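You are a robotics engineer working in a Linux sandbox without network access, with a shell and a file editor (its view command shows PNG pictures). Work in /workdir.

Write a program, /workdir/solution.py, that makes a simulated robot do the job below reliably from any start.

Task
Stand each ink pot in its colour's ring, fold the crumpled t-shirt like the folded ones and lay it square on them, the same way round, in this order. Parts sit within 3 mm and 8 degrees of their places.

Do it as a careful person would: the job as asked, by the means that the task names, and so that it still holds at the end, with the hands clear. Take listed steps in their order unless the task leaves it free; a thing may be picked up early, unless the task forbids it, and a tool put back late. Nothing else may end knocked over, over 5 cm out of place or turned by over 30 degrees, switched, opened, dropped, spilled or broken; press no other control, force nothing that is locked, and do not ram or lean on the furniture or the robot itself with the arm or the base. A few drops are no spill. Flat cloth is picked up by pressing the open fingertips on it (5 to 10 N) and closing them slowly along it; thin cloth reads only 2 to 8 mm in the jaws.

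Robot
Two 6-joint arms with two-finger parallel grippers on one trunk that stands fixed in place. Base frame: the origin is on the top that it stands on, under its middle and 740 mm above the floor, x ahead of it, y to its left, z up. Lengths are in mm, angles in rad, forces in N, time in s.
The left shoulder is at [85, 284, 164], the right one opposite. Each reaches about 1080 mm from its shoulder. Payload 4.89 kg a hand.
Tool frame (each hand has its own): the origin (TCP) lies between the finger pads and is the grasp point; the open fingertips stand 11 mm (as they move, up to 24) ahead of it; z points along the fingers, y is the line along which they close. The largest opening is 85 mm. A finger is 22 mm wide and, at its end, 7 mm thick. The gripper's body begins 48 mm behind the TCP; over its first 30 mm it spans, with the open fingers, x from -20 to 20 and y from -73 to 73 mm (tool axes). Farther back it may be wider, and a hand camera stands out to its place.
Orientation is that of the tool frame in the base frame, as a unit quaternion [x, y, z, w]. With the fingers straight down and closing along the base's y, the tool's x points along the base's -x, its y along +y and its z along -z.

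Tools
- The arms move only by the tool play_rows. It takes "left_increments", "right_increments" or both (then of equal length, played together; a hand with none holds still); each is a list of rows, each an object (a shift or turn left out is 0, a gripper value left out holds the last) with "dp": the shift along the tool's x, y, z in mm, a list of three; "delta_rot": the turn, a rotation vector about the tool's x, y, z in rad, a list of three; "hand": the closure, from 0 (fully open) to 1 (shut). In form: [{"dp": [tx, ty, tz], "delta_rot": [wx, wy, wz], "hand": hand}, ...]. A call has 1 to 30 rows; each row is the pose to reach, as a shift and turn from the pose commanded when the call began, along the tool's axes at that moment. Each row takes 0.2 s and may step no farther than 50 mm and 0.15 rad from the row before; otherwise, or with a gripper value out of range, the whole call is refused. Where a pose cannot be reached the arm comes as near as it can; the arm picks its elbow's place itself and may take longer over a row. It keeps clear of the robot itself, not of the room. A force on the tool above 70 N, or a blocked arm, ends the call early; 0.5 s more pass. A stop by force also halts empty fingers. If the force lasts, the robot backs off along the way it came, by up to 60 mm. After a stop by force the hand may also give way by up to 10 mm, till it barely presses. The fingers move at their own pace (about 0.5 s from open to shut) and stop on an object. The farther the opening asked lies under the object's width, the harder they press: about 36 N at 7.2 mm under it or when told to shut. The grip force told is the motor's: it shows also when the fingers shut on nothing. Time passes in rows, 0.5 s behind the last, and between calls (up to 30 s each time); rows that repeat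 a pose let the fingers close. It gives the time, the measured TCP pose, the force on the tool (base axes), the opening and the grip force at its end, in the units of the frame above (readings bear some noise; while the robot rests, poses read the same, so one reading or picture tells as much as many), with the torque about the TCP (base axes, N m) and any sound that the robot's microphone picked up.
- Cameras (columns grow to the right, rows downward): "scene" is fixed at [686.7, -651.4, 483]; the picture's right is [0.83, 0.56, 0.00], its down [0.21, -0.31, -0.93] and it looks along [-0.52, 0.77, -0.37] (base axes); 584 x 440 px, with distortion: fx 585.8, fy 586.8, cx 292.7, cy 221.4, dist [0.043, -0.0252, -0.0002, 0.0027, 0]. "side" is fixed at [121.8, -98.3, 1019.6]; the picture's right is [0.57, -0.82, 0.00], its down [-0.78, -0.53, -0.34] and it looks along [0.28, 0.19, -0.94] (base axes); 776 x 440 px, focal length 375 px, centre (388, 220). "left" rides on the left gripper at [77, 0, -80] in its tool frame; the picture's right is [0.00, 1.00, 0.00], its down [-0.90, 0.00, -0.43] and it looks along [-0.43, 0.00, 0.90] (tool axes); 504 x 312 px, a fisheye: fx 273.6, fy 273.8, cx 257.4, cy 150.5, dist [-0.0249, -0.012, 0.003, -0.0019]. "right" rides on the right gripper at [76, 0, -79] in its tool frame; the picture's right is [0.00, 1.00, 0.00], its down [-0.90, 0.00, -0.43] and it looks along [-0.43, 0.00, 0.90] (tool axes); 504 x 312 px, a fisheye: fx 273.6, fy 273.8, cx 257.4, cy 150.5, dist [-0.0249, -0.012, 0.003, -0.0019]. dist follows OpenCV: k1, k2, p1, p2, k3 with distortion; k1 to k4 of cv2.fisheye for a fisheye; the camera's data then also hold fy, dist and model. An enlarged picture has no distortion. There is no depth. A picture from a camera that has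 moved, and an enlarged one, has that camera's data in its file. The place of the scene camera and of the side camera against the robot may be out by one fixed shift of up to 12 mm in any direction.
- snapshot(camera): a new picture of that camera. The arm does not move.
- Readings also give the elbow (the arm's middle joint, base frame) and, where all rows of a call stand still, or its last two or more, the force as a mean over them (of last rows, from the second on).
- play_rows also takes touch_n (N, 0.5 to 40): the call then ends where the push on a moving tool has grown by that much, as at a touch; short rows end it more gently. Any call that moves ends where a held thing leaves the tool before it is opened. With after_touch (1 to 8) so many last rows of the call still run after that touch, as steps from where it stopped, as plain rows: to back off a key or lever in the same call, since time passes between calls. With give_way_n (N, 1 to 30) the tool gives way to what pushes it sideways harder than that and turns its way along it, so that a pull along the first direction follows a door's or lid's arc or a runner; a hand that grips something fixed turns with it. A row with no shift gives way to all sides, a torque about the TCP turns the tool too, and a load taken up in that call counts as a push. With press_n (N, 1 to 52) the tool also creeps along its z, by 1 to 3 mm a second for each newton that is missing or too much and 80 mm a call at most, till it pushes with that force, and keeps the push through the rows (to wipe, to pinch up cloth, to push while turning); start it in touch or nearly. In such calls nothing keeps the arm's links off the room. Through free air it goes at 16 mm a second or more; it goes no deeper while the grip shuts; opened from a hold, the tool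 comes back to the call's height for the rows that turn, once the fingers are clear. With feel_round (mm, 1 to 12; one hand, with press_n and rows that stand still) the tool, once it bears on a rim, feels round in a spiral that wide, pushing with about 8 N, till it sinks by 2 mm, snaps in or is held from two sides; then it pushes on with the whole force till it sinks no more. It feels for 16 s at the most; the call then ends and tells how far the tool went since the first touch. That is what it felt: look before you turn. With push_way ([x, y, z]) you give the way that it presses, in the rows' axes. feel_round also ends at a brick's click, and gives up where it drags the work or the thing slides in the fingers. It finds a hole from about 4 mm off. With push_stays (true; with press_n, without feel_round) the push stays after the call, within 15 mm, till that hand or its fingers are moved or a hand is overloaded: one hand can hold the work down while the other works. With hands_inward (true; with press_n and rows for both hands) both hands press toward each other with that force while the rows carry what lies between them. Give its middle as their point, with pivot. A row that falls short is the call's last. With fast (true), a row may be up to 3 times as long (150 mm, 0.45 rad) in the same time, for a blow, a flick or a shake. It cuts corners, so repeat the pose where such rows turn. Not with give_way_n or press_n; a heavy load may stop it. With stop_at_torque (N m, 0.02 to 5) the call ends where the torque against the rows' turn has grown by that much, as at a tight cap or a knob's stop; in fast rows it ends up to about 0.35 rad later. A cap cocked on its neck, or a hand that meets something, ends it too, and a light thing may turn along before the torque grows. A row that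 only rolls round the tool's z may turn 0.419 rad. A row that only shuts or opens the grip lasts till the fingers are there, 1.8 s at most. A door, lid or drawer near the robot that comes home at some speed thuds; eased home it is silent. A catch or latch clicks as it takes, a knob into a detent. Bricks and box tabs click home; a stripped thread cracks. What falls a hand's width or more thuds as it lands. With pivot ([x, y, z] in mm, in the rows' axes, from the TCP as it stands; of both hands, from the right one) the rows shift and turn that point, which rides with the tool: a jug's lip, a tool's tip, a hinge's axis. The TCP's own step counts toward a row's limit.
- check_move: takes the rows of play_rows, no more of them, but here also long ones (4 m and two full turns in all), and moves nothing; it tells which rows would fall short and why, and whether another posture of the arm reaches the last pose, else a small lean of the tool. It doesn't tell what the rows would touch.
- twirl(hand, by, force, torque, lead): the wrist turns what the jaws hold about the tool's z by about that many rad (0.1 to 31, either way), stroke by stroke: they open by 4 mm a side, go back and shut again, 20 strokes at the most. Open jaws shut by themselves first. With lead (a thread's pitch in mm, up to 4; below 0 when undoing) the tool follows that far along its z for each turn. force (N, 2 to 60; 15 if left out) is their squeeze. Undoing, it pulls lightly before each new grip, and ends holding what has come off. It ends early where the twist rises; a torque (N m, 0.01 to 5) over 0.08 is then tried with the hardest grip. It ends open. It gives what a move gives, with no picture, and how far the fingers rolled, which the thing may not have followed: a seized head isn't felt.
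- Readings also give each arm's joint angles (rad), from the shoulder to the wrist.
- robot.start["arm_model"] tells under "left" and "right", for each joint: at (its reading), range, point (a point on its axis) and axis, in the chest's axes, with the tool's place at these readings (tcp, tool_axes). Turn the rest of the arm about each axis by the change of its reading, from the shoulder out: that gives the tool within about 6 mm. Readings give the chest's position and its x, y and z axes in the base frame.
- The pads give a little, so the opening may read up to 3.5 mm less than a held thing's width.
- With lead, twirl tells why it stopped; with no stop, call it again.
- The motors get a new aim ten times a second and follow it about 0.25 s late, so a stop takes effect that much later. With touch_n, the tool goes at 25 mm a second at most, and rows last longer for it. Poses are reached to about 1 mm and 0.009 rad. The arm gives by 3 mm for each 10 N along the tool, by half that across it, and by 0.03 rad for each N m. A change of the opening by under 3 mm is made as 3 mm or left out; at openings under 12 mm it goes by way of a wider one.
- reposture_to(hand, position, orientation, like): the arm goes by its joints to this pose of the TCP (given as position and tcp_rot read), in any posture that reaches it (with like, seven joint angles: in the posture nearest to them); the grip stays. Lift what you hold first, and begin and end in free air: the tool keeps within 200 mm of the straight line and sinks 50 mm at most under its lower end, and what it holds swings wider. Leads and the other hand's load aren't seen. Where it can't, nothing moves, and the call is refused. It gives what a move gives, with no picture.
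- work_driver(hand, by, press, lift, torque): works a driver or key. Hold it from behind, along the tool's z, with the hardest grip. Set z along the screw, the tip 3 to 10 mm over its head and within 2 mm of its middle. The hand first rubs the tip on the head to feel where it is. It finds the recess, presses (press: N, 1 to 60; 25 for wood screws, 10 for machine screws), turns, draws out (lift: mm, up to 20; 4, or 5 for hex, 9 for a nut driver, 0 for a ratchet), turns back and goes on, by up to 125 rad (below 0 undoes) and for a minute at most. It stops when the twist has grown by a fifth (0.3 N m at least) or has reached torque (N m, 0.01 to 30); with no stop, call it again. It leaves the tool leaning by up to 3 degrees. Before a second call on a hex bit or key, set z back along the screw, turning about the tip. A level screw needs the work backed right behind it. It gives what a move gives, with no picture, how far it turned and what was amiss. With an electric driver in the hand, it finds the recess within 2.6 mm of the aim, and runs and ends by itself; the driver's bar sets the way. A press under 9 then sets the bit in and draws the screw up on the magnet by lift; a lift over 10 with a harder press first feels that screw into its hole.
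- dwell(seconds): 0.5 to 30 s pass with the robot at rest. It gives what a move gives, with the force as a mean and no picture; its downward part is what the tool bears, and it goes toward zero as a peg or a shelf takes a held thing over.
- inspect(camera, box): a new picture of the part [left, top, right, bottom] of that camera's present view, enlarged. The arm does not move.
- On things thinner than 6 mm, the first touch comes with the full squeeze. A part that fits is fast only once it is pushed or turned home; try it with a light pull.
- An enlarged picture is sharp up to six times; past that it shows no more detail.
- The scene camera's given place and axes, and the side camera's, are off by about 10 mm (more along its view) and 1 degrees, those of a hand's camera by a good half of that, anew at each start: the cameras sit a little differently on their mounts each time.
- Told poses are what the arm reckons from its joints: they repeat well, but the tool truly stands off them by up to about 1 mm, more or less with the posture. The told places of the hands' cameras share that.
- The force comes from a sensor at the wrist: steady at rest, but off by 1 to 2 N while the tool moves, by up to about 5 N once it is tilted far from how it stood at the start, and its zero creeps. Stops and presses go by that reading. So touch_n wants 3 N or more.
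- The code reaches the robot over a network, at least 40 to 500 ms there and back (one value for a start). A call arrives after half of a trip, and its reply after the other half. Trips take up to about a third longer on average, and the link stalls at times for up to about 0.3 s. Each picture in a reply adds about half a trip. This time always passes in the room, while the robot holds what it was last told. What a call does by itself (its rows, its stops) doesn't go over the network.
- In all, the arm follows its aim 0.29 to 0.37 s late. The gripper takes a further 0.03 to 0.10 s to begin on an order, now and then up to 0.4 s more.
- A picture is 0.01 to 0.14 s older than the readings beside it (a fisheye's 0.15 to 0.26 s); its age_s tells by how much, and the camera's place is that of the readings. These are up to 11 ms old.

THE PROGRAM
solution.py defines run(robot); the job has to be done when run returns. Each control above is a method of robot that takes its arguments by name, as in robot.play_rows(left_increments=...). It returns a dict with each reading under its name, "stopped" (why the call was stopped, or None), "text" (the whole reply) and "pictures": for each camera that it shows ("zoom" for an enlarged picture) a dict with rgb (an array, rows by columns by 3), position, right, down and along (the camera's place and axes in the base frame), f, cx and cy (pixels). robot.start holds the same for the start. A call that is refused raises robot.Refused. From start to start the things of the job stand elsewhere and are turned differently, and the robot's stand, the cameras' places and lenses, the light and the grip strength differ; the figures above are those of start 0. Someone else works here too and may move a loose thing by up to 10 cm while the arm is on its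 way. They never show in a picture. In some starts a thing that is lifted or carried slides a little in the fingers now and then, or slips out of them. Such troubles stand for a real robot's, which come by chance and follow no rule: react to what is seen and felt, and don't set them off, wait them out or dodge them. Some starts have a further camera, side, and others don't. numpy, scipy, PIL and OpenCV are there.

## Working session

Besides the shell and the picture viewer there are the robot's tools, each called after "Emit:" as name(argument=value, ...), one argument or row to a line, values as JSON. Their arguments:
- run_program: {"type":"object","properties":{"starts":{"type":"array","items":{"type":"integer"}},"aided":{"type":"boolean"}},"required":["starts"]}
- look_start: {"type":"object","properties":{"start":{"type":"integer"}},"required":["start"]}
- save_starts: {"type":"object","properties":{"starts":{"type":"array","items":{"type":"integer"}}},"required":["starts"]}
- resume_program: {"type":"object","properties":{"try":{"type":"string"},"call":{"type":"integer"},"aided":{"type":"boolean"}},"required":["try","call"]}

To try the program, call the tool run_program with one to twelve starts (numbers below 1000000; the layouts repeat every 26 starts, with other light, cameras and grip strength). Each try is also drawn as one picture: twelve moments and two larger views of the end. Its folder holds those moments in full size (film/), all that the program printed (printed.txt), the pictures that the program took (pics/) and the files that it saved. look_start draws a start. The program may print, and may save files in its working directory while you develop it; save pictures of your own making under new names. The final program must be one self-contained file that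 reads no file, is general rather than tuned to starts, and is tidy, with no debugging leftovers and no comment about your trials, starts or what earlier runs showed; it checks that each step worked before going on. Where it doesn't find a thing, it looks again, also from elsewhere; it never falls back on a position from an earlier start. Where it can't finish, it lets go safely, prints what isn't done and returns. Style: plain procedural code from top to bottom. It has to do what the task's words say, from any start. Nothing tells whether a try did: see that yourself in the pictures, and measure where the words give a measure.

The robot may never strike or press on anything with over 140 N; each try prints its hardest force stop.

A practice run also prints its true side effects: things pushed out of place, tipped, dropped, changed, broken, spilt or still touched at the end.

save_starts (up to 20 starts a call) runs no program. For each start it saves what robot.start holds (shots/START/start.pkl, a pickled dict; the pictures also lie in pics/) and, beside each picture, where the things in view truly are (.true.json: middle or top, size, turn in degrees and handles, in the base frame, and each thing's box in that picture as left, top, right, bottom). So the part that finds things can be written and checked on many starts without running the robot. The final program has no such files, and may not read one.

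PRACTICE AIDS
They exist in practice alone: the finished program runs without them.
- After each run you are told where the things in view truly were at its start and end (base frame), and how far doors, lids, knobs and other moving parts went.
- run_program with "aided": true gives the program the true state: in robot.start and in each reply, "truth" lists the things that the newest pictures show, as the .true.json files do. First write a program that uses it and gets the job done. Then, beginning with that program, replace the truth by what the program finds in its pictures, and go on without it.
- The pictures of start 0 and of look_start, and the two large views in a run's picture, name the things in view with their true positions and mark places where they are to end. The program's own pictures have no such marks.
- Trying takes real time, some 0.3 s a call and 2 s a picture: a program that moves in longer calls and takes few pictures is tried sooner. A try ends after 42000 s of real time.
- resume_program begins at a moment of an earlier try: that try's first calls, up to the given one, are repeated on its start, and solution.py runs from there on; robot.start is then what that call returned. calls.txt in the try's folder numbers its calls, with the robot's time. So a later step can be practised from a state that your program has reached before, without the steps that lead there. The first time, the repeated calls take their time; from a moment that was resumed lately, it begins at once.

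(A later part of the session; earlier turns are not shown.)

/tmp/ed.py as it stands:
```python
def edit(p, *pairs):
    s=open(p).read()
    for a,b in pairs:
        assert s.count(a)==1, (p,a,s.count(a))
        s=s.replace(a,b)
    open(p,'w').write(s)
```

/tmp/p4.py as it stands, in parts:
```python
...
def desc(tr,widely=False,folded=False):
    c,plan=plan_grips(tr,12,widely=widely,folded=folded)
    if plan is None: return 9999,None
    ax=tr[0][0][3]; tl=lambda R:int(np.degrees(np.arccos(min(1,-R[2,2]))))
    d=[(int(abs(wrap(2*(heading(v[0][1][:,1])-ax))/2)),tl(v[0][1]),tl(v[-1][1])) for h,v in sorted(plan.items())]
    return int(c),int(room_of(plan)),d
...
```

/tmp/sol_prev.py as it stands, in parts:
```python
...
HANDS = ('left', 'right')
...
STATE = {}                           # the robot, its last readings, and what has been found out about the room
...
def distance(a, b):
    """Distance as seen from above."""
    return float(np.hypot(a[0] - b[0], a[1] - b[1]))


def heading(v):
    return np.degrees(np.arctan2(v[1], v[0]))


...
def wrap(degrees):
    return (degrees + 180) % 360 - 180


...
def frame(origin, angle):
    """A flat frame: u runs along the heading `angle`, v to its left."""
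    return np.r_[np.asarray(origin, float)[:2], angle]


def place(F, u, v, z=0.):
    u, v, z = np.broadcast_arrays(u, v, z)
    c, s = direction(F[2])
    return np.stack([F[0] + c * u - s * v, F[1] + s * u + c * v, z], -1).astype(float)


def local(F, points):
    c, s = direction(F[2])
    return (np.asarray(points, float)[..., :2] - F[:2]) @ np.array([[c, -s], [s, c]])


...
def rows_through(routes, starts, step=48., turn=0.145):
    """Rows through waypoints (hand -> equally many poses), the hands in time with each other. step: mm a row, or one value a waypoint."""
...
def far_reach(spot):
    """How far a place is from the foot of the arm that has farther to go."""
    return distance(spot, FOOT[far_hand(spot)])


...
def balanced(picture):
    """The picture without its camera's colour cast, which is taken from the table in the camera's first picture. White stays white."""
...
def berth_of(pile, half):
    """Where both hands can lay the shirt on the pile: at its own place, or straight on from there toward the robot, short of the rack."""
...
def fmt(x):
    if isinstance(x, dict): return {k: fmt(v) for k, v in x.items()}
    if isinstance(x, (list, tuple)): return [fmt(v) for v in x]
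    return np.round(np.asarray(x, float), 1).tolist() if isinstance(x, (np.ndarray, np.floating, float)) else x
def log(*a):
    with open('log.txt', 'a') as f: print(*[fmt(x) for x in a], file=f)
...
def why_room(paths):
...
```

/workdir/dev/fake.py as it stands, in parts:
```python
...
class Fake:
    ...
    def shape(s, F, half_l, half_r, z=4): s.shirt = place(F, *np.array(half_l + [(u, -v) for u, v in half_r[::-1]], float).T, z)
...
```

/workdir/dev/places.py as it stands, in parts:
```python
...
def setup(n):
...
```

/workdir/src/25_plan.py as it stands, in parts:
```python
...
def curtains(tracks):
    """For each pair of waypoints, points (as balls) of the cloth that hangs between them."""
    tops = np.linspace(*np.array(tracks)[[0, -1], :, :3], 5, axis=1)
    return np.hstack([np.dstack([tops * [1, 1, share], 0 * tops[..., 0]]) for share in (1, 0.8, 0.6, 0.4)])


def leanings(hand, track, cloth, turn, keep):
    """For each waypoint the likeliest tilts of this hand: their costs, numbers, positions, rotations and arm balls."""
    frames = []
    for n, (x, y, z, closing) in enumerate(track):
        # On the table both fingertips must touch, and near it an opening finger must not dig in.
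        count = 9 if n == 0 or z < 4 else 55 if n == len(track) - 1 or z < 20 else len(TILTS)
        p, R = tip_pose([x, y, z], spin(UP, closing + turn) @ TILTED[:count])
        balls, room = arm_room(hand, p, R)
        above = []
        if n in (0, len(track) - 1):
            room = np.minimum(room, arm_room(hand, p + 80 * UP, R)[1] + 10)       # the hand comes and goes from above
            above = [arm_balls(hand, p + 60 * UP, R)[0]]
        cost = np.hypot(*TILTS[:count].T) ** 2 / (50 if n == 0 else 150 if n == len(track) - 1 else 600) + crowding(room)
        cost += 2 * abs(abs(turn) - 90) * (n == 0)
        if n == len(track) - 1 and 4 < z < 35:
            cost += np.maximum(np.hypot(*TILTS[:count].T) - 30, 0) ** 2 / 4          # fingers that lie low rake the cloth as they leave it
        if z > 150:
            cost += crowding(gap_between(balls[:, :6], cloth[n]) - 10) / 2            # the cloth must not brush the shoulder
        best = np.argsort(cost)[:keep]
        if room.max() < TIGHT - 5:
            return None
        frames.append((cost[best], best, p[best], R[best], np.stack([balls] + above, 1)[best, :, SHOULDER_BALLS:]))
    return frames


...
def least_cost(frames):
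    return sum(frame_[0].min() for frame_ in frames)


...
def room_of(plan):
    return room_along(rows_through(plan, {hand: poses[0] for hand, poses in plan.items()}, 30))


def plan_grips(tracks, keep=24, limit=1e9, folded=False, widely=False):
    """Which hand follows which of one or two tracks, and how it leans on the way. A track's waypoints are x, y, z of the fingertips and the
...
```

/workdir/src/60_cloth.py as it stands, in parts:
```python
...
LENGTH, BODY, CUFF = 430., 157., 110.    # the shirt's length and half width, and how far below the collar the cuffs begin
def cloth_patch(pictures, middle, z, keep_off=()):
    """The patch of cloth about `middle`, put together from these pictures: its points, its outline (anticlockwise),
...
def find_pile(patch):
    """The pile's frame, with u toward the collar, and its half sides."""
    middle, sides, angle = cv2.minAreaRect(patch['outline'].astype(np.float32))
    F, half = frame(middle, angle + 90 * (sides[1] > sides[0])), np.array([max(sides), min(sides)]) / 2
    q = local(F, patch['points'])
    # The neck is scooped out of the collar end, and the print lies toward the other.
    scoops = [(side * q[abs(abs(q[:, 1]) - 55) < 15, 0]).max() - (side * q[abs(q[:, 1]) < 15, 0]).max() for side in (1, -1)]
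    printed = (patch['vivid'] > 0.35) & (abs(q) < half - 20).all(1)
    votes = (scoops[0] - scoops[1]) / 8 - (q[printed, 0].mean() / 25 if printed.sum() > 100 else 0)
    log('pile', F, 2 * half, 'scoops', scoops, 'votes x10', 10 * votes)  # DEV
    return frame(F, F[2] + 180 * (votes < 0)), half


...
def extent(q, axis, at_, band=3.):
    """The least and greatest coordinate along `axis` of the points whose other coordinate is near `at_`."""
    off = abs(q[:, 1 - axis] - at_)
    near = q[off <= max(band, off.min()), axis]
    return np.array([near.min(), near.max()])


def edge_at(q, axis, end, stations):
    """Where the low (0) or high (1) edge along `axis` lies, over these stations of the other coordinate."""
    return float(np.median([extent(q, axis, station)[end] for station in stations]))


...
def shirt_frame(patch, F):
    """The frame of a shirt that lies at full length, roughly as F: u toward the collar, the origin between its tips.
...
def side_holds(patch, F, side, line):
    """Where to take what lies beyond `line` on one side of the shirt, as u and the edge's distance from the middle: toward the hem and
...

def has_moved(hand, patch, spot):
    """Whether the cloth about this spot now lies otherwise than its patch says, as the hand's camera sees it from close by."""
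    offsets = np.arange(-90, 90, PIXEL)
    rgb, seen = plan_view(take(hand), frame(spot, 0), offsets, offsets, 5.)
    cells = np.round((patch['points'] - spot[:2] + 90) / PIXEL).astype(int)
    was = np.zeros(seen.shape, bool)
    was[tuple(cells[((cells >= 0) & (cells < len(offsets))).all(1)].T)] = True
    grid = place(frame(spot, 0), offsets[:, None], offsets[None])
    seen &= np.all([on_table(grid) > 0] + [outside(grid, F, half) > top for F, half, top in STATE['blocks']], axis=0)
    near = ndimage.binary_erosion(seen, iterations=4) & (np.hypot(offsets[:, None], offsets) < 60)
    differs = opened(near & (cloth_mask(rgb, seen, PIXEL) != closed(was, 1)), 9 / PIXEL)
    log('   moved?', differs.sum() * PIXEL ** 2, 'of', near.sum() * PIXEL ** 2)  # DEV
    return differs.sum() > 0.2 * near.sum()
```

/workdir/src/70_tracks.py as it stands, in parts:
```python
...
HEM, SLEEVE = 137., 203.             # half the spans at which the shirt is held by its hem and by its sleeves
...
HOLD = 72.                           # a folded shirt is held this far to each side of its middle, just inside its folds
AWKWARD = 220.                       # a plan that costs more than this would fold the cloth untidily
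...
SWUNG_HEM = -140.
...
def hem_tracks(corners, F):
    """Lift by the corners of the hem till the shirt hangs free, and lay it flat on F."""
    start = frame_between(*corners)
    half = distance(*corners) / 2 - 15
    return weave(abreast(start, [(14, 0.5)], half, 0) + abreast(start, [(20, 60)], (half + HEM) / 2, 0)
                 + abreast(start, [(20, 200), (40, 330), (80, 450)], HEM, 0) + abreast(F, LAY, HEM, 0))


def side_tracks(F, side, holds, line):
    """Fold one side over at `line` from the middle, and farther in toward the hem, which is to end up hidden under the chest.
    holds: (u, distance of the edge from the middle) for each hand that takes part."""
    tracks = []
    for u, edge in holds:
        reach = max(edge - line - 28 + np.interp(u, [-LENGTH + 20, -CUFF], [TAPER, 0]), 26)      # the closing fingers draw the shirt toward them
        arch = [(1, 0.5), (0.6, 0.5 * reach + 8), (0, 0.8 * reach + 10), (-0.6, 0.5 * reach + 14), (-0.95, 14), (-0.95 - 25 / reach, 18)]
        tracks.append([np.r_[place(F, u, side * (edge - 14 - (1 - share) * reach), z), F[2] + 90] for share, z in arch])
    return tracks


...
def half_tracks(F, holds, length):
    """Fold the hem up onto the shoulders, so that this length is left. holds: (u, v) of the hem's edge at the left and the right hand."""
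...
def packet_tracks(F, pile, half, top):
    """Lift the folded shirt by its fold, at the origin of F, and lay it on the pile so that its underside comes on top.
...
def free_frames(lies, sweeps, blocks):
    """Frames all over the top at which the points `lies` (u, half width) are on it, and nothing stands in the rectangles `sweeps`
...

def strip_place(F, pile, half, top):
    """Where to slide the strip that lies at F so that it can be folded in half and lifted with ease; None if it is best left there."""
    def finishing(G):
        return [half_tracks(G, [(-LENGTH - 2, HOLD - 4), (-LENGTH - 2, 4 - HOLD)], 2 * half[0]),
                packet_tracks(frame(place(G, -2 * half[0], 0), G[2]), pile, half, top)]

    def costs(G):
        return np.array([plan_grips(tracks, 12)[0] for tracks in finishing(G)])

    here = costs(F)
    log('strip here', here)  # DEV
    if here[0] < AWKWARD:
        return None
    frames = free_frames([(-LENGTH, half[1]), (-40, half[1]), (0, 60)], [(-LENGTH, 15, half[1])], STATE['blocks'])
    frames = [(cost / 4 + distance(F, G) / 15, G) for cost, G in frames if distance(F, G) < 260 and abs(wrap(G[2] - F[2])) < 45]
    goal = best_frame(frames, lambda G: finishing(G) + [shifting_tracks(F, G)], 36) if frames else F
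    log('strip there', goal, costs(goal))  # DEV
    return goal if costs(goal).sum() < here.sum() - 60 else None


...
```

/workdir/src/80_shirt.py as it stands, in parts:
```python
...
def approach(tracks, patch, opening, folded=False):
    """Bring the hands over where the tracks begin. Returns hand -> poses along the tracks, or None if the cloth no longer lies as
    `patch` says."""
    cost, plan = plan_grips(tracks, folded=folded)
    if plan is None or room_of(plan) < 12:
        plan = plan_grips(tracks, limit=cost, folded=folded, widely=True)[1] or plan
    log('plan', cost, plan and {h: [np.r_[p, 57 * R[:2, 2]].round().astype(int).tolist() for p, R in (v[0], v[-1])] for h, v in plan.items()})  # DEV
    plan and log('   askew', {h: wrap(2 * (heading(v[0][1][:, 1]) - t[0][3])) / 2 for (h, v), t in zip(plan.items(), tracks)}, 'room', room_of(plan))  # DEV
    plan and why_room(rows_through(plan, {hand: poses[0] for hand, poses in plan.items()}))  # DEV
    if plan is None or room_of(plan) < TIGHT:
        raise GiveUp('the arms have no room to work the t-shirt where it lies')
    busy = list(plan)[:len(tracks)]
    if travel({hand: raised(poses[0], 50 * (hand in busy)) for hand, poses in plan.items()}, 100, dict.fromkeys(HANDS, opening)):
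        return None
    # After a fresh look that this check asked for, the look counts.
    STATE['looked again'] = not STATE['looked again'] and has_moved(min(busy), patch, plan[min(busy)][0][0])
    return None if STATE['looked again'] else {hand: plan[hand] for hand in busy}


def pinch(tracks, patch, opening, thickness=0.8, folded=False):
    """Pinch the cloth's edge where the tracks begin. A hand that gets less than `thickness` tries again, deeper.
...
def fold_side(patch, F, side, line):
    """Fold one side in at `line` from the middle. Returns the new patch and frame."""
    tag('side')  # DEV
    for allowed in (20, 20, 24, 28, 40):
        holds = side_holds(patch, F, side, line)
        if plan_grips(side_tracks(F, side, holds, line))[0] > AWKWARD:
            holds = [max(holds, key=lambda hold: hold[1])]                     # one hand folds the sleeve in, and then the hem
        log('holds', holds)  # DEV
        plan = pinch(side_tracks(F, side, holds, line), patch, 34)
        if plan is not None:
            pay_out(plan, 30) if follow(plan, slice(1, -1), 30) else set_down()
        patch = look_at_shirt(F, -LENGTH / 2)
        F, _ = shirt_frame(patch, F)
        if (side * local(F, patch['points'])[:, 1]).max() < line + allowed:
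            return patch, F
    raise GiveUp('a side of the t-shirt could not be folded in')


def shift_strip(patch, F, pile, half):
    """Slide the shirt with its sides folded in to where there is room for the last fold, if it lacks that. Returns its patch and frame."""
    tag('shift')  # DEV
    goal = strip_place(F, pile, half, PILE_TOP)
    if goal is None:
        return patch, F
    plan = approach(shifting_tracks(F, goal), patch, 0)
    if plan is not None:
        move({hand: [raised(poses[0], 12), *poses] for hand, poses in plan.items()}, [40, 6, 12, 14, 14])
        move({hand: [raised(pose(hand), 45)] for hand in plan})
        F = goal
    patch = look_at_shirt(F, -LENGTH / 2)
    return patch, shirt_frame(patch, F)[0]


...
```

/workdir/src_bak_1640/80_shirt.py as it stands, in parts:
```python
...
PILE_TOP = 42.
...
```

View /workdir/view/a.png

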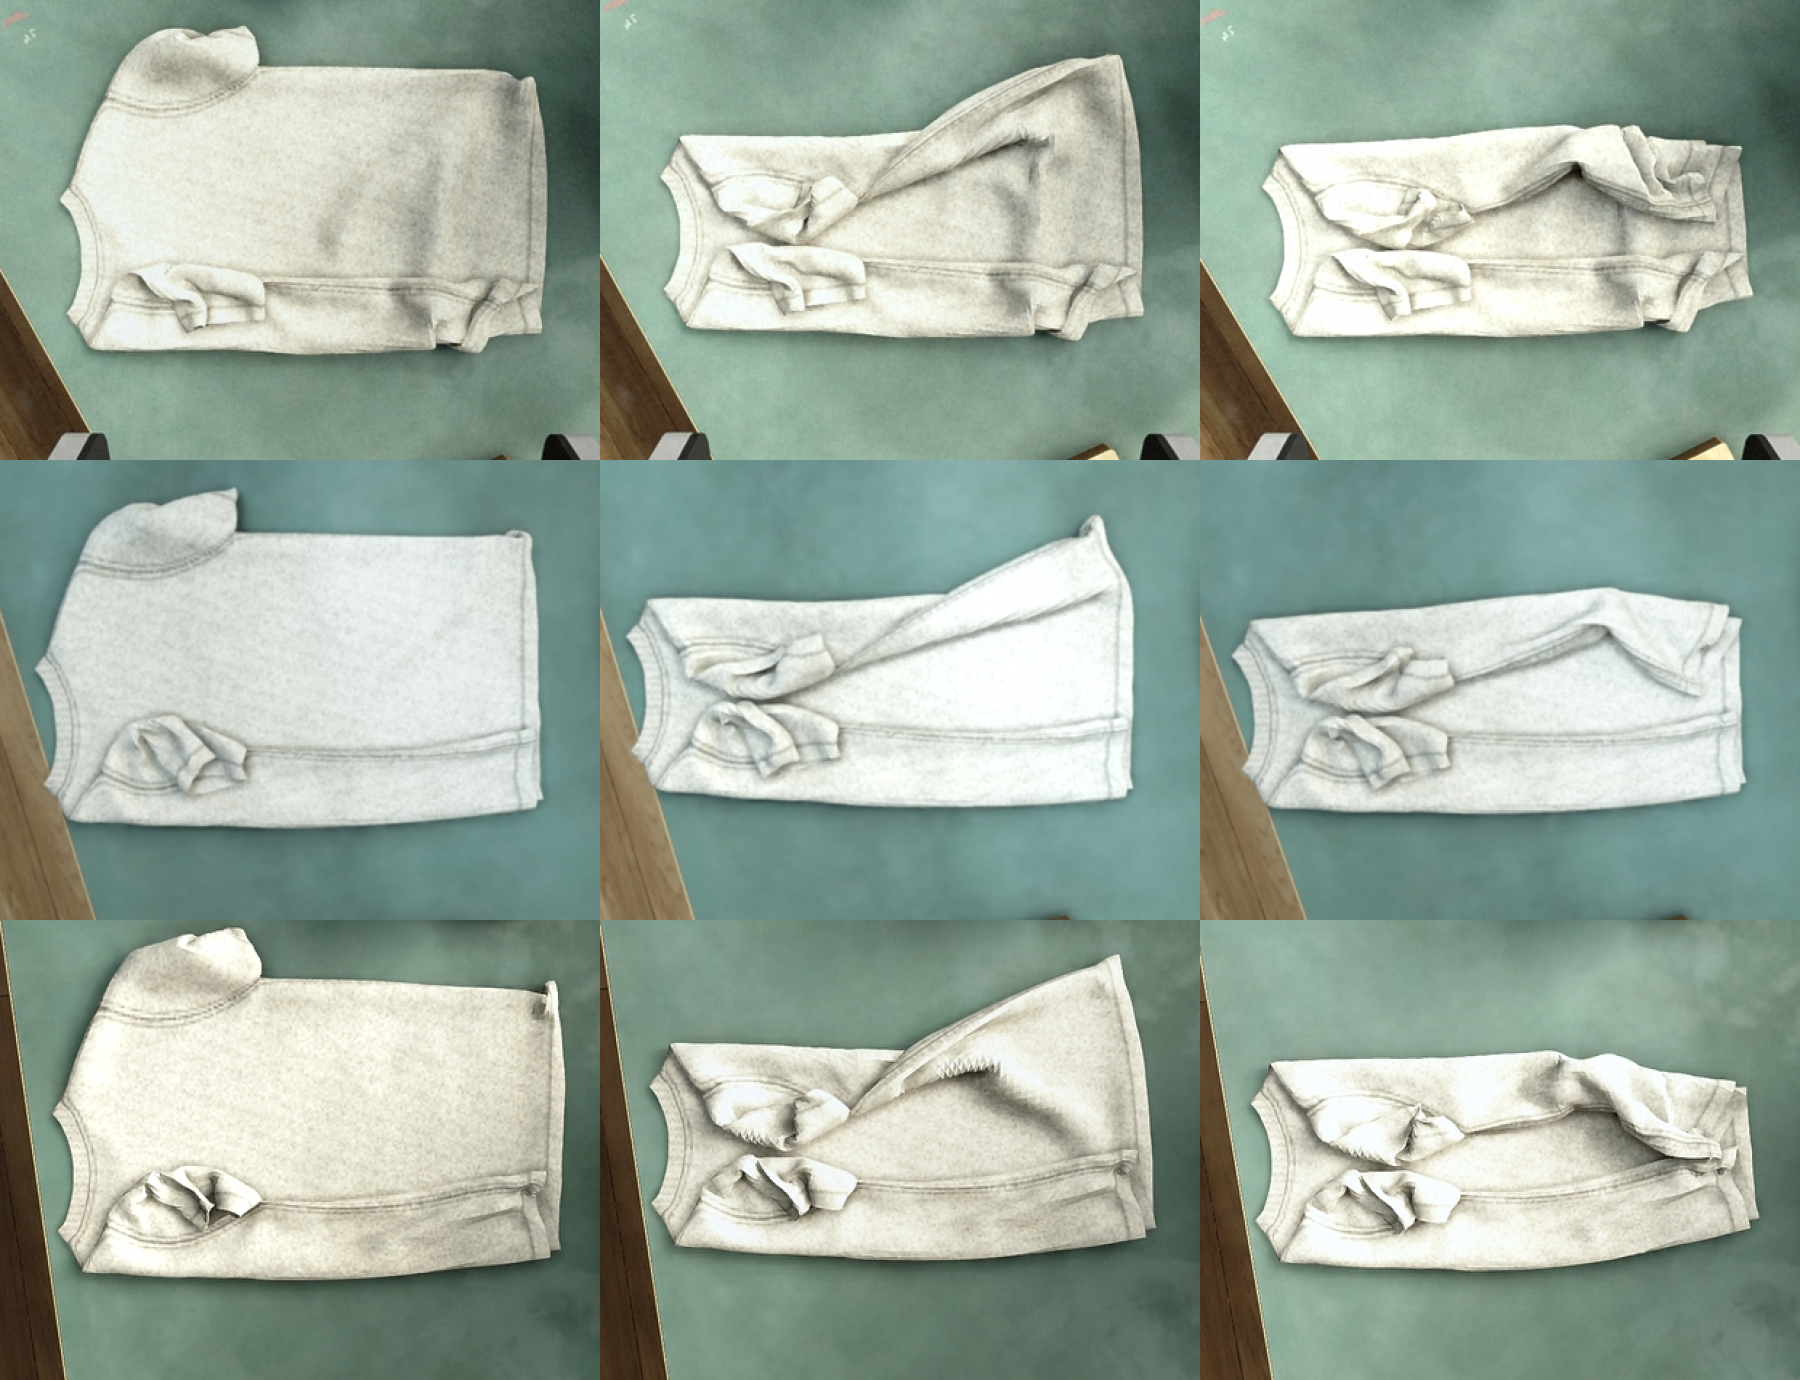

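```bash
cd /workdir && cat > /tmp/p9.py <<'E'
exec(open('/tmp/p4.py').read())
def load(s,which):
    setup(s%26); fs=sorted(glob.glob(f'/workdir/runs/050_start{s}/keep*.pkl'),key=lambda f:int(f.split('keep')[1][:-4]))
    K,S=pickle.load(open(fs[which],'rb')); STATE.update(S); return K
if sys.argv[0].endswith('p9.py'):
  for s in (340,349,359):
    K=load(s,-2); F,patch=K['F'],K['patch']; q=local(F,patch['points'])
    print(s,F,[(int(heading(n)),int(d)) for n,d in STATE['walls']])
    for inset in (16,10):
        vs = extent(q, 1, q[:, 0].min() + 35, 8)[::-1] - [inset, -inset]
        corners = np.array([edge_at(q, 0, 0, v + np.arange(-9, 10, 3)) for v in vs])
        tr=half_tracks(F,list(zip(corners+1,vs)),223); print('  vs',vs,'corners',corners,desc(tr))
        for hand,track in zip(HANDS,tr):
            print('    ',hand,[(t,int(least_cost(w)) if w else None) for t in (90,-90,70,110,-70,-110) for w in [leanings(hand,track,curtains(tr),t,12)]])
        old=ways_to_follow
        def ways_to_follow(hand,track,cloth,keep,widely): return sorted(filter(None,(leanings(hand,track,cloth,t,keep) for t in (90,-90,70,110,-70,-110))),key=least_cost)
        c,plan=plan_grips(tr,24); print('   no askew',desc(tr)); os.environ.pop('QUIET'); plan and why_room(rows_through(plan,{h:p[0] for h,p in plan.items()})); os.environ['QUIET']='1'
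        ways_to_follow=old
    # slack
    fs=sorted(glob.glob(f'/workdir/runs/050_start{s}/my/*_side.pkl')); 
    for f in fs:
        p=pickle.load(open(f,'rb'))[0]
        if p['rgb'].shape[0]!=504: continue
        G=frame(*{340:((360,-152),-72),349:((445,-150),-60),359:((445,-130),-51)}[s]); P=cloth_patch([balanced(p)],place(G,-215,0),4.,[b[:2] for b in STATE['blocks']]); G,hem=shirt_frame(P,G); q=local(G,P['points'])*[1,-1]
        H=side_holds(P,G,-1,90); print('   side',G,'hem',hem,fmt(H),'slack',edge_at(q,0,0,H[0][1]-np.arange(10,30,5))-hem,[edge_at(q,0,0,[v]).__round__() for v in (-70,-30,0,40,80,120,150)])
E
OMP_NUM_THREADS=1 timeout 570 python3 /tmp/p9.py
```

```text
340 [537.  -57.3 -39.3] [(180, 235), (45, 1527), (135, 373)]
  vs [ 68.2 -58.3] corners [-431.  -438.1] (513, 10, [(0, 45, 35), (0, 31, 0)])
     left [(90, 90), (-90, 98), (70, 130), (110, 353), (-70, 353), (-110, 184)]
     right [(90, 32), (-90, 89), (70, 61), (110, 76), (-70, None), (-110, 68)]
   no askew (251, 21, [(0, 45, 35), (20, 31, 0)])
  vs [ 74.2 -64.3] corners [-430.9 -423.8] (255, 18, [(0, 45, 35), (0, 20, 0)])
     left [(90, 81), (-90, 92), (70, 123), (110, 289), (-70, 289), (-110, 197)]
     right [(90, 25), (-90, 84), (70, 56), (110, 68), (-70, None), (-110, 63)]
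   no askew (213, 22, [(0, 45, 35), (20, 20, 0)])
   side [ 368.3 -149.1  -71. ] hem -430.27746776853735 [[-402.7, 151.8], [-110.0, 193.8]] slack 13.52575182531848 [-430, -430, -431, -430, -427, -421, -414]
   side [ 359.6 -152.4  -73.2] hem -427.26504716712503 [[-372.4, 163.8]] slack 28.140917657677676 [-384, -429, -427, -423, -417, -409, -398]
   side [ 360.4 -152.7  -71.3] hem -426.24515266252547 [[-244.4, 92.0]] slack 22.450301102675212 [-398, -428, -426, -422, -386, -262, -262]
349 [534.8 -76.2 -40.4] [(180, 235), (46, 1531), (136, 365)]
  vs [ 74.1 -66.5] corners [-445.3 -443.5] (366, 17, [(0, 45, 35), (0, 20, 0)])
     left [(90, 143), (-90, 150), (70, 177), (110, 416), (-70, 416), (-110, 255)]
     right [(90, 31), (-90, 75), (70, 60), (110, 76), (-70, None), (-110, 67)]
   no askew (318, 20, [(0, 45, 35), (20, 20, 0)])
  vs [ 80.1 -72.5] corners [-445.3 -435.6] (314, 17, [(0, 45, 35), (0, 20, 0)])
     left [(90, 132), (-90, 139), (70, 171), (110, 349), (-70, 349), (-110, 270)]
     right [(90, 28), (-90, 78), (70, 58), (110, 73), (-70, None), (-110, 65)]
   no askew (294, 20, [(0, 45, 35), (20, 20, 0)])
   side [ 451.6 -141.6  -59. ] hem -441.0372360987872 [[-412.2, 163.6], [-110.0, 186.7]] slack 14.392929642990453 [-444, -442, -441, -437, -436, -431, -427]
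   side [ 439.2 -154.3  -61.7] hem -442.3658102076309 [[-393.2, 165.5]] slack 36.43285136386646 [-443, -443, -442, -439, -435, -425, -405]
   side [ 440.8 -153.4  -60. ] hem -440.86520709778523 [[-296.5, 96.6]] slack 13.653844319245366 [-445, -442, -441, -438, -427, -323, -323]
359 [359.3 -45.7 -79.2] [(180, 235), (45, 1533), (135, 379)]
  vs [ 57.  -51.9] corners [-441.7 -432.6] (643, 6, [(0, 45, 35), (0, 20, 15)])
     left [(90, 69), (-90, None), (70, 113), (110, 111), (-70, None), (-110, 256)]
     right [(90, 29), (-90, 29), (70, 65), (110, 77), (-70, 79), (-110, 65)]
   no askew (441, 13, [(0, 31, 35), (19, 9, 15)])
      why arms 14.5 1
  vs [ 63.  -57.9] corners [-434.7 -432.5] (581, 7, [(0, 45, 35), (0, 20, 15)])
     left [(90, 61), (-90, None), (70, 103), (110, 103), (-70, None), (-110, 248)]
     right [(90, 31), (-90, 31), (70, 66), (110, 79), (-70, 81), (-110, 66)]
   no askew (274, 21, [(0, 45, 35), (19, 20, 0)])
   side [ 449.3 -123.3  -51. ] hem -441.6127882269143 [[-414.6, 163.9], [-110.0, 197.2]] slack 13.146264862771204 [-437, -442, -442, -441, -439, -433, -428]
   side [ 440.7 -134.4  -52.2] hem -436.0862321568173 [[-385.7, 168.1]] slack 37.72939943535448 [-423, -439, -436, -430, -422, -410, -399]
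   side [ 439.9 -133.9  -51.6] hem -432.2361709185816 [[-203.7, 92.5]] slack 45.79699938479848 [-399, -437, -432, -427, -347, -254, -254]
```

```bash
cd /workdir && cat > /tmp/e2.py <<'E'
exec(open('/tmp/ed.py').read())
edit('/workdir/src/25_plan.py',
("""        cost += 2 * abs(abs(turn) - 90) * (n == 0)
""","""        cost += np.interp(abs(abs(turn) - 90), [0, 20, 45, 65], [0, 40, 260, 450]) * (n == 0)
"""))
edit('/workdir/src/60_cloth.py',
("""def has_moved(""",'''def slack_at(patch, F, side, edge):
    """How far folding the sleeve in has drawn the hem's corner at this edge toward the collar; 0 if the edge is the sleeve's own."""
    q = local(F, patch['points']) * [1, side]
    slack = edge_at(q, 0, 0, edge - np.arange(10, 30, 5)) - edge_at(q, 0, 0, np.arange(-60, 61, 20))
    return np.clip(slack - 9, 0, 28) * (slack < 70)


def hem_holds(patch, F):
    """Where (u, v) the left and the right hand take the hem of the folded strip, and how wide the jaws open for it.
    Where a flap juts out past the hem, they open wider so as to take the layers under it too."""
    q = local(F, patch['points'])
    vs = extent(q, 1, q[:, 0].min() + 35, 8)[::-1] - [16, -16]
    corners = np.array([edge_at(q, 0, 0, v + np.arange(-9, 10, 3)) for v in vs])
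    juts = np.clip(edge_at(q, 0, 0, np.arange(-20, 21, 5)) - corners, 0, 16).max()
    log('juts', juts, vs, corners)  # DEV
    return list(zip(corners + juts / 2 + 1, vs)), 44 + juts


def has_moved('''))
edit('/workdir/src/70_tracks.py',
("def side_tracks(F, side, holds, line):","def side_tracks(F, side, holds, line, slack=0.):"),
('''    holds: (u, distance of the edge from the middle) for each hand that takes part."""''','''    holds: (u, distance of the edge from the middle) for each hand that takes part. The edge is drawn taut by `slack` toward the hem."""'''),
("""        tracks.append([np.r_[place(F, u, side * (edge - 14 - (1 - share) * reach), z), F[2] + 90] for share, z in arch])
""","""        tracks.append([np.r_[place(F, u - slack * min(1 - share, 1.2) / 1.2, side * (edge - 14 - (1 - share) * reach), z), F[2] + 90]
                       for share, z in arch])
"""),
("def strip_place(F, pile, half, top):","def strip_place(F, holds, pile, half, top):"),
("""        return [half_tracks(G, [(-LENGTH - 2, HOLD - 4), (-LENGTH - 2, 4 - HOLD)], 2 * half[0]),
                packet_tracks(frame(place(G, -2 * half[0], 0), G[2]), pile, half, top)]""",
"""        return [half_tracks(G, holds, 2 * half[0]), packet_tracks(frame(place(G, -2 * half[0], 0), G[2]), pile, half, top)]"""))
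edit('/workdir/src/80_shirt.py',
("    if plan is None or room_of(plan) < 12:","    if plan is None or cost > AWKWARD:"),
("""        log('holds', holds)  # DEV
        plan = pinch(side_tracks(F, side, holds, line), patch, 34)
""","""        slack = slack_at(patch, F, side, holds[0][1]) * (len(holds) == 1)
        log('holds', holds, 'slack', slack)  # DEV
        plan = pinch(side_tracks(F, side, holds, line, slack), patch, 34)
"""),
("strip_place(F, pile, half, PILE_TOP)","strip_place(F, hem_holds(patch, F)[0], pile, half, PILE_TOP)"),
("""        q = local(F, patch['points'])
        vs = extent(q, 1, q[:, 0].min() + 35, 8)[::-1] - [16, -16]
        # Where a flap juts out past the hem, the jaws open wider so as to take the layers under it too.
        corners = np.array([edge_at(q, 0, 0, v + np.arange(-9, 10, 3)) for v in vs])
        juts = np.clip(edge_at(q, 0, 0, np.arange(-20, 21, 5)) - corners, 0, 16).max()
        log('juts', juts, vs)  # DEV
        plan = pinch(half_tracks(F, list(zip(corners + juts / 2 + 1, vs)), length), patch, 44 + juts)
""","""        holds, opening = hem_holds(patch, F)
        plan = pinch(half_tracks(F, holds, length), patch, opening)
"""))
E
python3 /tmp/e2.py; cat > /tmp/p10.py <<'E'
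exec(open('/tmp/p9.py').read())
for s in (340,349,359,360,338):
    K=load(s,-2); F,patch=K['F'],K['patch']; H,o=hem_holds(patch,F); tr=half_tracks(F,H,223); t=time.time()
    print(s,F,fmt(H),desc(tr),desc(tr,True),int(time.time()-t))
    if s in (340,349,359):
        pile,half=STATE['blocks'][1][:2]; F0=np.array({340:(360.3,-153,-71.4),349:(441,-153.5,-60),359:(439.5,-134.3,-51.7)}[s]); t=time.time(); G=strip_place(F0,H,pile,half,42.)
        print('   goal',G,int(time.time()-t),desc(half_tracks(G,H,223),True),desc(packet_tracks(frame(place(G,-220,0),G[2]),pile,half,42.),folded=True),flush=True)
E
OMP_NUM_THREADS=1 timeout 570 python3 /tmp/p10.py
```

```text
340 [537.  -57.3 -39.3] [[-429.4, 68.2], [-436.5, -58.3]] (500, 10, [(0, 45, 35), (0, 31, 0)]) (249, 21, [(0, 45, 35), (20, 31, 0)]) 0
   goal [520. -70. -40.] 24 (318, 19, [(0, 45, 35), (20, 20, 0)]) (88, 25, [(0, 20, 0), (0, 9, 20)])
349 [534.8 -76.2 -40.4] [[-443.6, 74.1], [-441.9, -66.5]] (362, 17, [(0, 45, 35), (0, 20, 0)]) (316, 20, [(0, 45, 35), (20, 20, 0)]) 0
   goal [535. -70. -40.] 23 (310, 20, [(0, 45, 35), (20, 20, 0)]) (122, 22, [(0, 20, 0), (0, 9, 20)])
359 [359.3 -45.7 -79.2] [[-438.4, 57.0], [-429.3, -51.9]] (636, 7, [(0, 45, 35), (0, 20, 15)]) (440, 13, [(0, 31, 35), (19, 9, 15)]) 1
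   goal [505. -70. -40.] 19 (321, 19, [(20, 45, 35), (20, 20, 10)]) (53, 30, [(0, 20, 0), (0, 9, 20)])
360 [436.8 285.4  29.5] [[-432.8, 71.7], [-437.8, -76.0]] (159, 21, [(0, 20, 15), (0, 31, 20)]) (159, 21, [(0, 20, 15), (0, 31, 20)]) 0
338 [379.8 358.5  78.9] [[-430.5, 52.8], [-425.3, -64.1]] (76, 25, [(0, 9, 29), (0, 20, 20)]) (76, 25, [(0, 9, 29), (0, 20, 20)]) 0
```

```bash
cd /workdir && cat > /tmp/p11.py <<'E'
exec(open('/tmp/p4.py').read())
holds = [(20 - LENGTH / 2, BODY - 5), (LENGTH / 2 - CUFF, BODY + 35)]
hem_of=lambda F,u:[place(F, u, side * (HEM + 15))[:2] for side in (1, -1)]
def short(d): return (d[0],d[1],[x[0] for x in d[2]],[max(x[1:]) for x in d[2]]) if d[1] is not None else None
def report(F,berth,half,full=True):
    out={'lay':desc(hem_tracks(hem_of(F,SWUNG_HEM),F),True)}
    for s in (1,-1):
        out[f's{s}']=desc(side_tracks(F,s,holds,91),True)
        if out[f's{s}'][0]>220: out[f's{s}one']=max(desc(side_tracks(F,s,[h],91),True) for h in holds)
    out['half']=desc(half_tracks(frame(place(F,215,0),F[2]),[(-436,66),(-436,-66)],218)); out['pack']=desc(packet_tracks(F,berth,half,42.))
    print('   ',F,{k:short(v) for k,v in out.items()},flush=True)
if sys.argv[0].endswith('p11.py'):
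  for n in map(int,sys.argv[1:]):
    pinches,home,half=setup(n); berth=berth_of(home,half); blocks=STATE['blocks']+[(berth,half,42.)]; end=215
    frames = free_frames([(-end, BODY + 10), (end - 90, SLEEVE - 12), (end, 70)], [(-end - 15, end + 55, BODY + 20), (30, end + 30, SLEEVE + 15)], blocks)
    R=[]
    for c,F in frames:
        if far_reach(F)<850 and all(distance(F,G)+2.5*abs(wrap(F[2]-G[2]))>28 for _,_,G in R):
            R.append((plan_grips(hem_tracks(hem_of(F,SWUNG_HEM),F),12,450)[0],c,F))
    R.sort(key=lambda r:r[0]+r[1]); print(n,len(frames),len(R))
    for l,c,F in R[:9]: print(int(l),int(c),end=''); report(F,berth,half)
E
OMP_NUM_THREADS=1 timeout 570 python3 /tmp/p11.py 11 12 22
```

```text
11 159 38
229 0    [280.  65. -60.] {'lay': (229, 25, [0, 20], [29, 35]), 's1': (67, 28, [0, 0], [35, 0]), 's-1': (864, 7, [45, 0], [45, 9]), 's-1one': (412, 15, [80, 20], [0, 35]), 'half': (2586, -16, [20, 0], [45, 31]), 'pack': (72, 27, [0, 0], [20, 20])}
171 106    [295.  35. -60.] {'lay': (171, 23, [0, 0], [24, 35]), 's1': (57, 31, [0, 0], [35, 0]), 's-1': (926, 17, [65, 0], [45, 20]), 's-1one': (77, 25, [80, 0], [0, 31]), 'half': (1486, -8, [20, 0], [45, 31]), 'pack': (74, 29, [0, 0], [31, 20])}
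162 120    [310.  50. -50.] {'lay': (162, 24, [0, 0], [30, 35]), 's1': (77, 26, [0, 0], [35, 9]), 's-1': (931, 6, [45, 0], [45, 9]), 's-1one': (89, 30, [70, 20], [0, 35]), 'half': (1059, 6, [0, 0], [45, 10]), 'pack': (52, 29, [0, 0], [20, 20])}
296 6    [265.  50. -70.] {'lay': (296, 22, [0, 20], [30, 35]), 's1': (75, 26, [0, 0], [35, 0]), 's-1': (1063, 3, [45, 0], [46, 9]), 's-1one': (611, 8, [90, 20], [0, 45]), 'half': (1608, -9, [20, 0], [45, 32]), 'pack': (102, 26, [0, 0], [32, 20])}
274 62    [265.  20. -70.] {'lay': (274, 22, [0, 0], [17, 35]), 's1': (50, 28, [0, 0], [35, 0]), 's-1': (988, 14, [65, 0], [45, 20]), 's-1one': (120, 24, [90, 0], [0, 45]), 'half': (765, 13, [20, 0], [45, 31]), 'pack': (156, 22, [0, 0], [32, 20])}
270 75    [280.  80. -50.] {'lay': (270, 22, [0, 20], [32, 35]), 's1': (178, 26, [0, 0], [45, 9]), 's-1': (1053, 8, [45, 0], [46, 9]), 's-1one': (193, 22, [70, 0], [0, 35]), 'half': (2484, -14, [0, 0], [45, 20]), 'pack': (47, 30, [0, 0], [20, 20])}
226 121    [265.  35. -60.] {'lay': (226, 23, [0, 0], [31, 35]), 's1': (132, 31, [20, 0], [35, 0]), 's-1': None, 's-1one': (179, 21, [80, 20], [0, 35]), 'half': (2092, -8, [20, 0], [45, 31]), 'pack': (83, 28, [0, 0], [31, 20])}
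250 125    [280.  50. -50.] {'lay': (250, 23, [0, 20], [31, 35]), 's1': (100, 30, [0, 0], [42, 0]), 's-1': (1266, 0, [45, 0], [45, 20]), 's-1one': (319, 14, [70, 20], [0, 35]), 'half': (1321, -2, [0, 0], [45, 10]), 'pack': (64, 27, [0, 0], [20, 20])}
196 234    [295.  50. -70.] {'lay': (196, 23, [0, 0], [30, 31]), 's1': (80, 27, [20, 0], [31, 0]), 's-1': (773, 20, [65, 0], [45, 9]), 's-1one': (351, 17, [90, 20], [0, 35]), 'half': (1277, -5, [0, 0], [35, 31]), 'pack': (86, 27, [0, 0], [32, 20])}
12 377 107
151 25    [310.  65. -60.] {'lay': (151, 23, [0, 0], [29, 31]), 's1': (50, 30, [0, 0], [35, 0]), 's-1': (698, 12, [45, 0], [45, 9]), 's-1one': (294, 18, [80, 20], [0, 35]), 'half': (1460, -8, [20, 0], [45, 31]), 'pack': (60, 28, [0, 0], [20, 20])}
187 0    [310.  80. -50.] {'lay': (187, 22, [0, 0], [32, 31]), 's1': (87, 31, [0, 0], [35, 0]), 's-1': (687, 12, [45, 0], [45, 0]), 's-1one': (149, 24, [70, 0], [0, 35]), 'half': (2099, -15, [0, 0], [45, 20]), 'pack': (48, 29, [0, 0], [20, 20])}
119 76    [340.  80. -50.] {'lay': (119, 23, [0, 0], [24, 30]), 's1': (50, 30, [0, 0], [35, 0]), 's-1': (587, 15, [45, 0], [45, 0]), 's-1one': (77, 26, [70, 0], [0, 35]), 'half': (1864, -4, [0, 0], [45, 20]), 'pack': (47, 29, [0, 0], [9, 20])}
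196 18    [295.  50. -70.] {'lay': (196, 23, [0, 0], [30, 31]), 's1': (27, 35, [0, 0], [31, 0]), 's-1': (773, 20, [65, 0], [45, 9]), 's-1one': (351, 17, [90, 20], [0, 35]), 'half': (594, 12, [20, 0], [45, 35]), 'pack': (90, 27, [0, 0], [32, 20])}
162 57    [310.  50. -50.] {'lay': (162, 24, [0, 0], [30, 35]), 's1': (58, 28, [0, 0], [35, 0]), 's-1': (931, 6, [45, 0], [45, 9]), 's-1one': (89, 30, [70, 20], [0, 35]), 'half': (1059, 6, [0, 0], [45, 10]), 'pack': (58, 29, [0, 0], [20, 20])}
227 0    [280.  65. -60.] {'lay': (227, 25, [0, 20], [29, 35]), 's1': (67, 28, [0, 0], [35, 0]), 's-1': (864, 7, [45, 0], [45, 9]), 's-1one': (412, 15, [80, 20], [0, 35]), 'half': (2586, -16, [20, 0], [45, 31]), 'pack': (76, 27, [0, 0], [20, 20])}
236 0    [295.  80. -70.] {'lay': (236, 24, [0, 20], [31, 35]), 's1': (31, 31, [0, 0], [31, 0]), 's-1': (610, 15, [45, 0], [45, 0]), 's-1one': (608, 15, [45, 30], [45, 0]), 'half': (1478, -8, [20, 0], [45, 32]), 'pack': (74, 26, [0, 0], [20, 20])}
159 96    [340.  95. -60.] {'lay': (147, 26, [0, 20], [31, 31]), 's1': (41, 27, [0, 0], [31, 0]), 's-1': (470, 20, [45, 0], [45, 0]), 's-1one': (470, 20, [45, 20], [45, 0]), 'half': (2001, -17, [0, 0], [45, 31]), 'pack': (48, 29, [0, 0], [9, 20])}
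270 2    [280.  80. -50.] {'lay': (267, 25, [20, 20], [35, 35]), 's1': (156, 31, [0, 0], [45, 9]), 's-1': (1053, 8, [45, 0], [46, 9]), 's-1one': (193, 22, [70, 0], [0, 35]), 'half': (2484, -14, [0, 0], [45, 20]), 'pack': (57, 28, [0, 0], [20, 20])}
22 5 3
148 461    [250. 155.  40.] {'lay': (148, 27, [0, 0], [35, 9]), 's1': (560, 11, [20, 20], [45, 32]), 's1one': (384, 14, [9, 20], [0, 32]), 's-1': (8, 30, [0, 0], [0, 15]), 'half': (537, 8, [20, 0], [17, 20]), 'pack': (313, 22, [0, 0], [20, 46])}
303 399    [250. 185.  40.] {'lay': (303, 21, [20, 0], [45, 9]), 's1': (482, 11, [19, 20], [31, 24]), 's1one': (378, 11, [19, 80], [30, 0]), 's-1': (6, 32, [0, 0], [0, 15]), 'half': (361, 13, [20, 0], [17, 31]), 'pack': (385, 22, [0, 0], [20, 46])}
450 297    [235. 185.  30.] {'lay': (641, 13, [0, 20], [46, 20]), 's1': (614, 8, [20, 20], [35, 24]), 's1one': (476, 20, [0, 45], [0, 45]), 's-1': (64, 25, [0, 0], [9, 31]), 'half': (380, 16, [0, 20], [20, 45]), 'pack': (520, 22, [0, 0], [20, 46])}
```

```bash
cd /workdir && ls src dev && cat dev/build.sh dev/release.sh && wc -l src/*
```

```text
dev:
b1.py
b32.py
b35.py
b36.py
b37.py
b38.py
b39.py
b40.py
balls.npy
base0.py
brief.sh
brute.py
build.sh
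cam0.py
caps.py
devlib.py
devlib_old.py
e1.py
e2.py
e3.py
ends.py
ends2.py
ends3.py
env.py
fake.py
fake_old.py
fitballs.py
fl.sh
g1.py
heap.npy
hits.py
kin.py
kin0.py
m.py
mont.py
o.py
opt1.py
places.py
plan0.py
probe_gen.py
probe_run.py
probes.pkl
r33.py
r34.py
release.sh
release41.py
release42.py
resume.py
show.sh
stages.py
stages2.py
strip.py
t1.py
t2.py
t_bal.py
t_cast.py
t_hue.py
t_hue2.py
t_mask.py
t_pots.py
t_ring.py
t_survey.py
tops.py
x1.py
x2.py
x3.py
x4.py
x44.py
x45.py
x46.py
x48.py
x5.py
x6.py
x7.py
x8.py

src:
00_head.py
10_motion.py
20_arm.py
25_plan.py
30_see.py
40_room.py
50_pots.py
60_cloth.py
70_tracks.py
75_pile.py
80_shirt.py
90_run.py
#!/bin/bash
# build.sh extra files...
cd /workdir; cat src/[0-9]*.py dev/devlib.py "$@" > solution.py; python3 -m py_compile solution.py && echo built; date
#!/bin/bash
# the clean, self-contained program
cd /workdir; cat src/[0-9]*.py | grep -v '# DEV$' > solution.py; python3 -m py_compile solution.py && python3 -m pyflakes solution.py 2>/dev/null; grep -nE '\b(log|tag|dev_[a-z]+|true_[a-z]+|why_room|note_[a-z]+)\(' solution.py | grep -v 'np\.log('; wc -l solution.py; date
    10 src/00_head.py
   135 src/10_motion.py
    96 src/20_arm.py
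   259 src/25_plan.py
   214 src/30_see.py
   125 src/40_room.py
   506 src/50_pots.py
   201 src/60_cloth.py
   208 src/70_tracks.py
   107 src/75_pile.py
   250 src/80_shirt.py
    31 src/90_run.py
  2142 total
```

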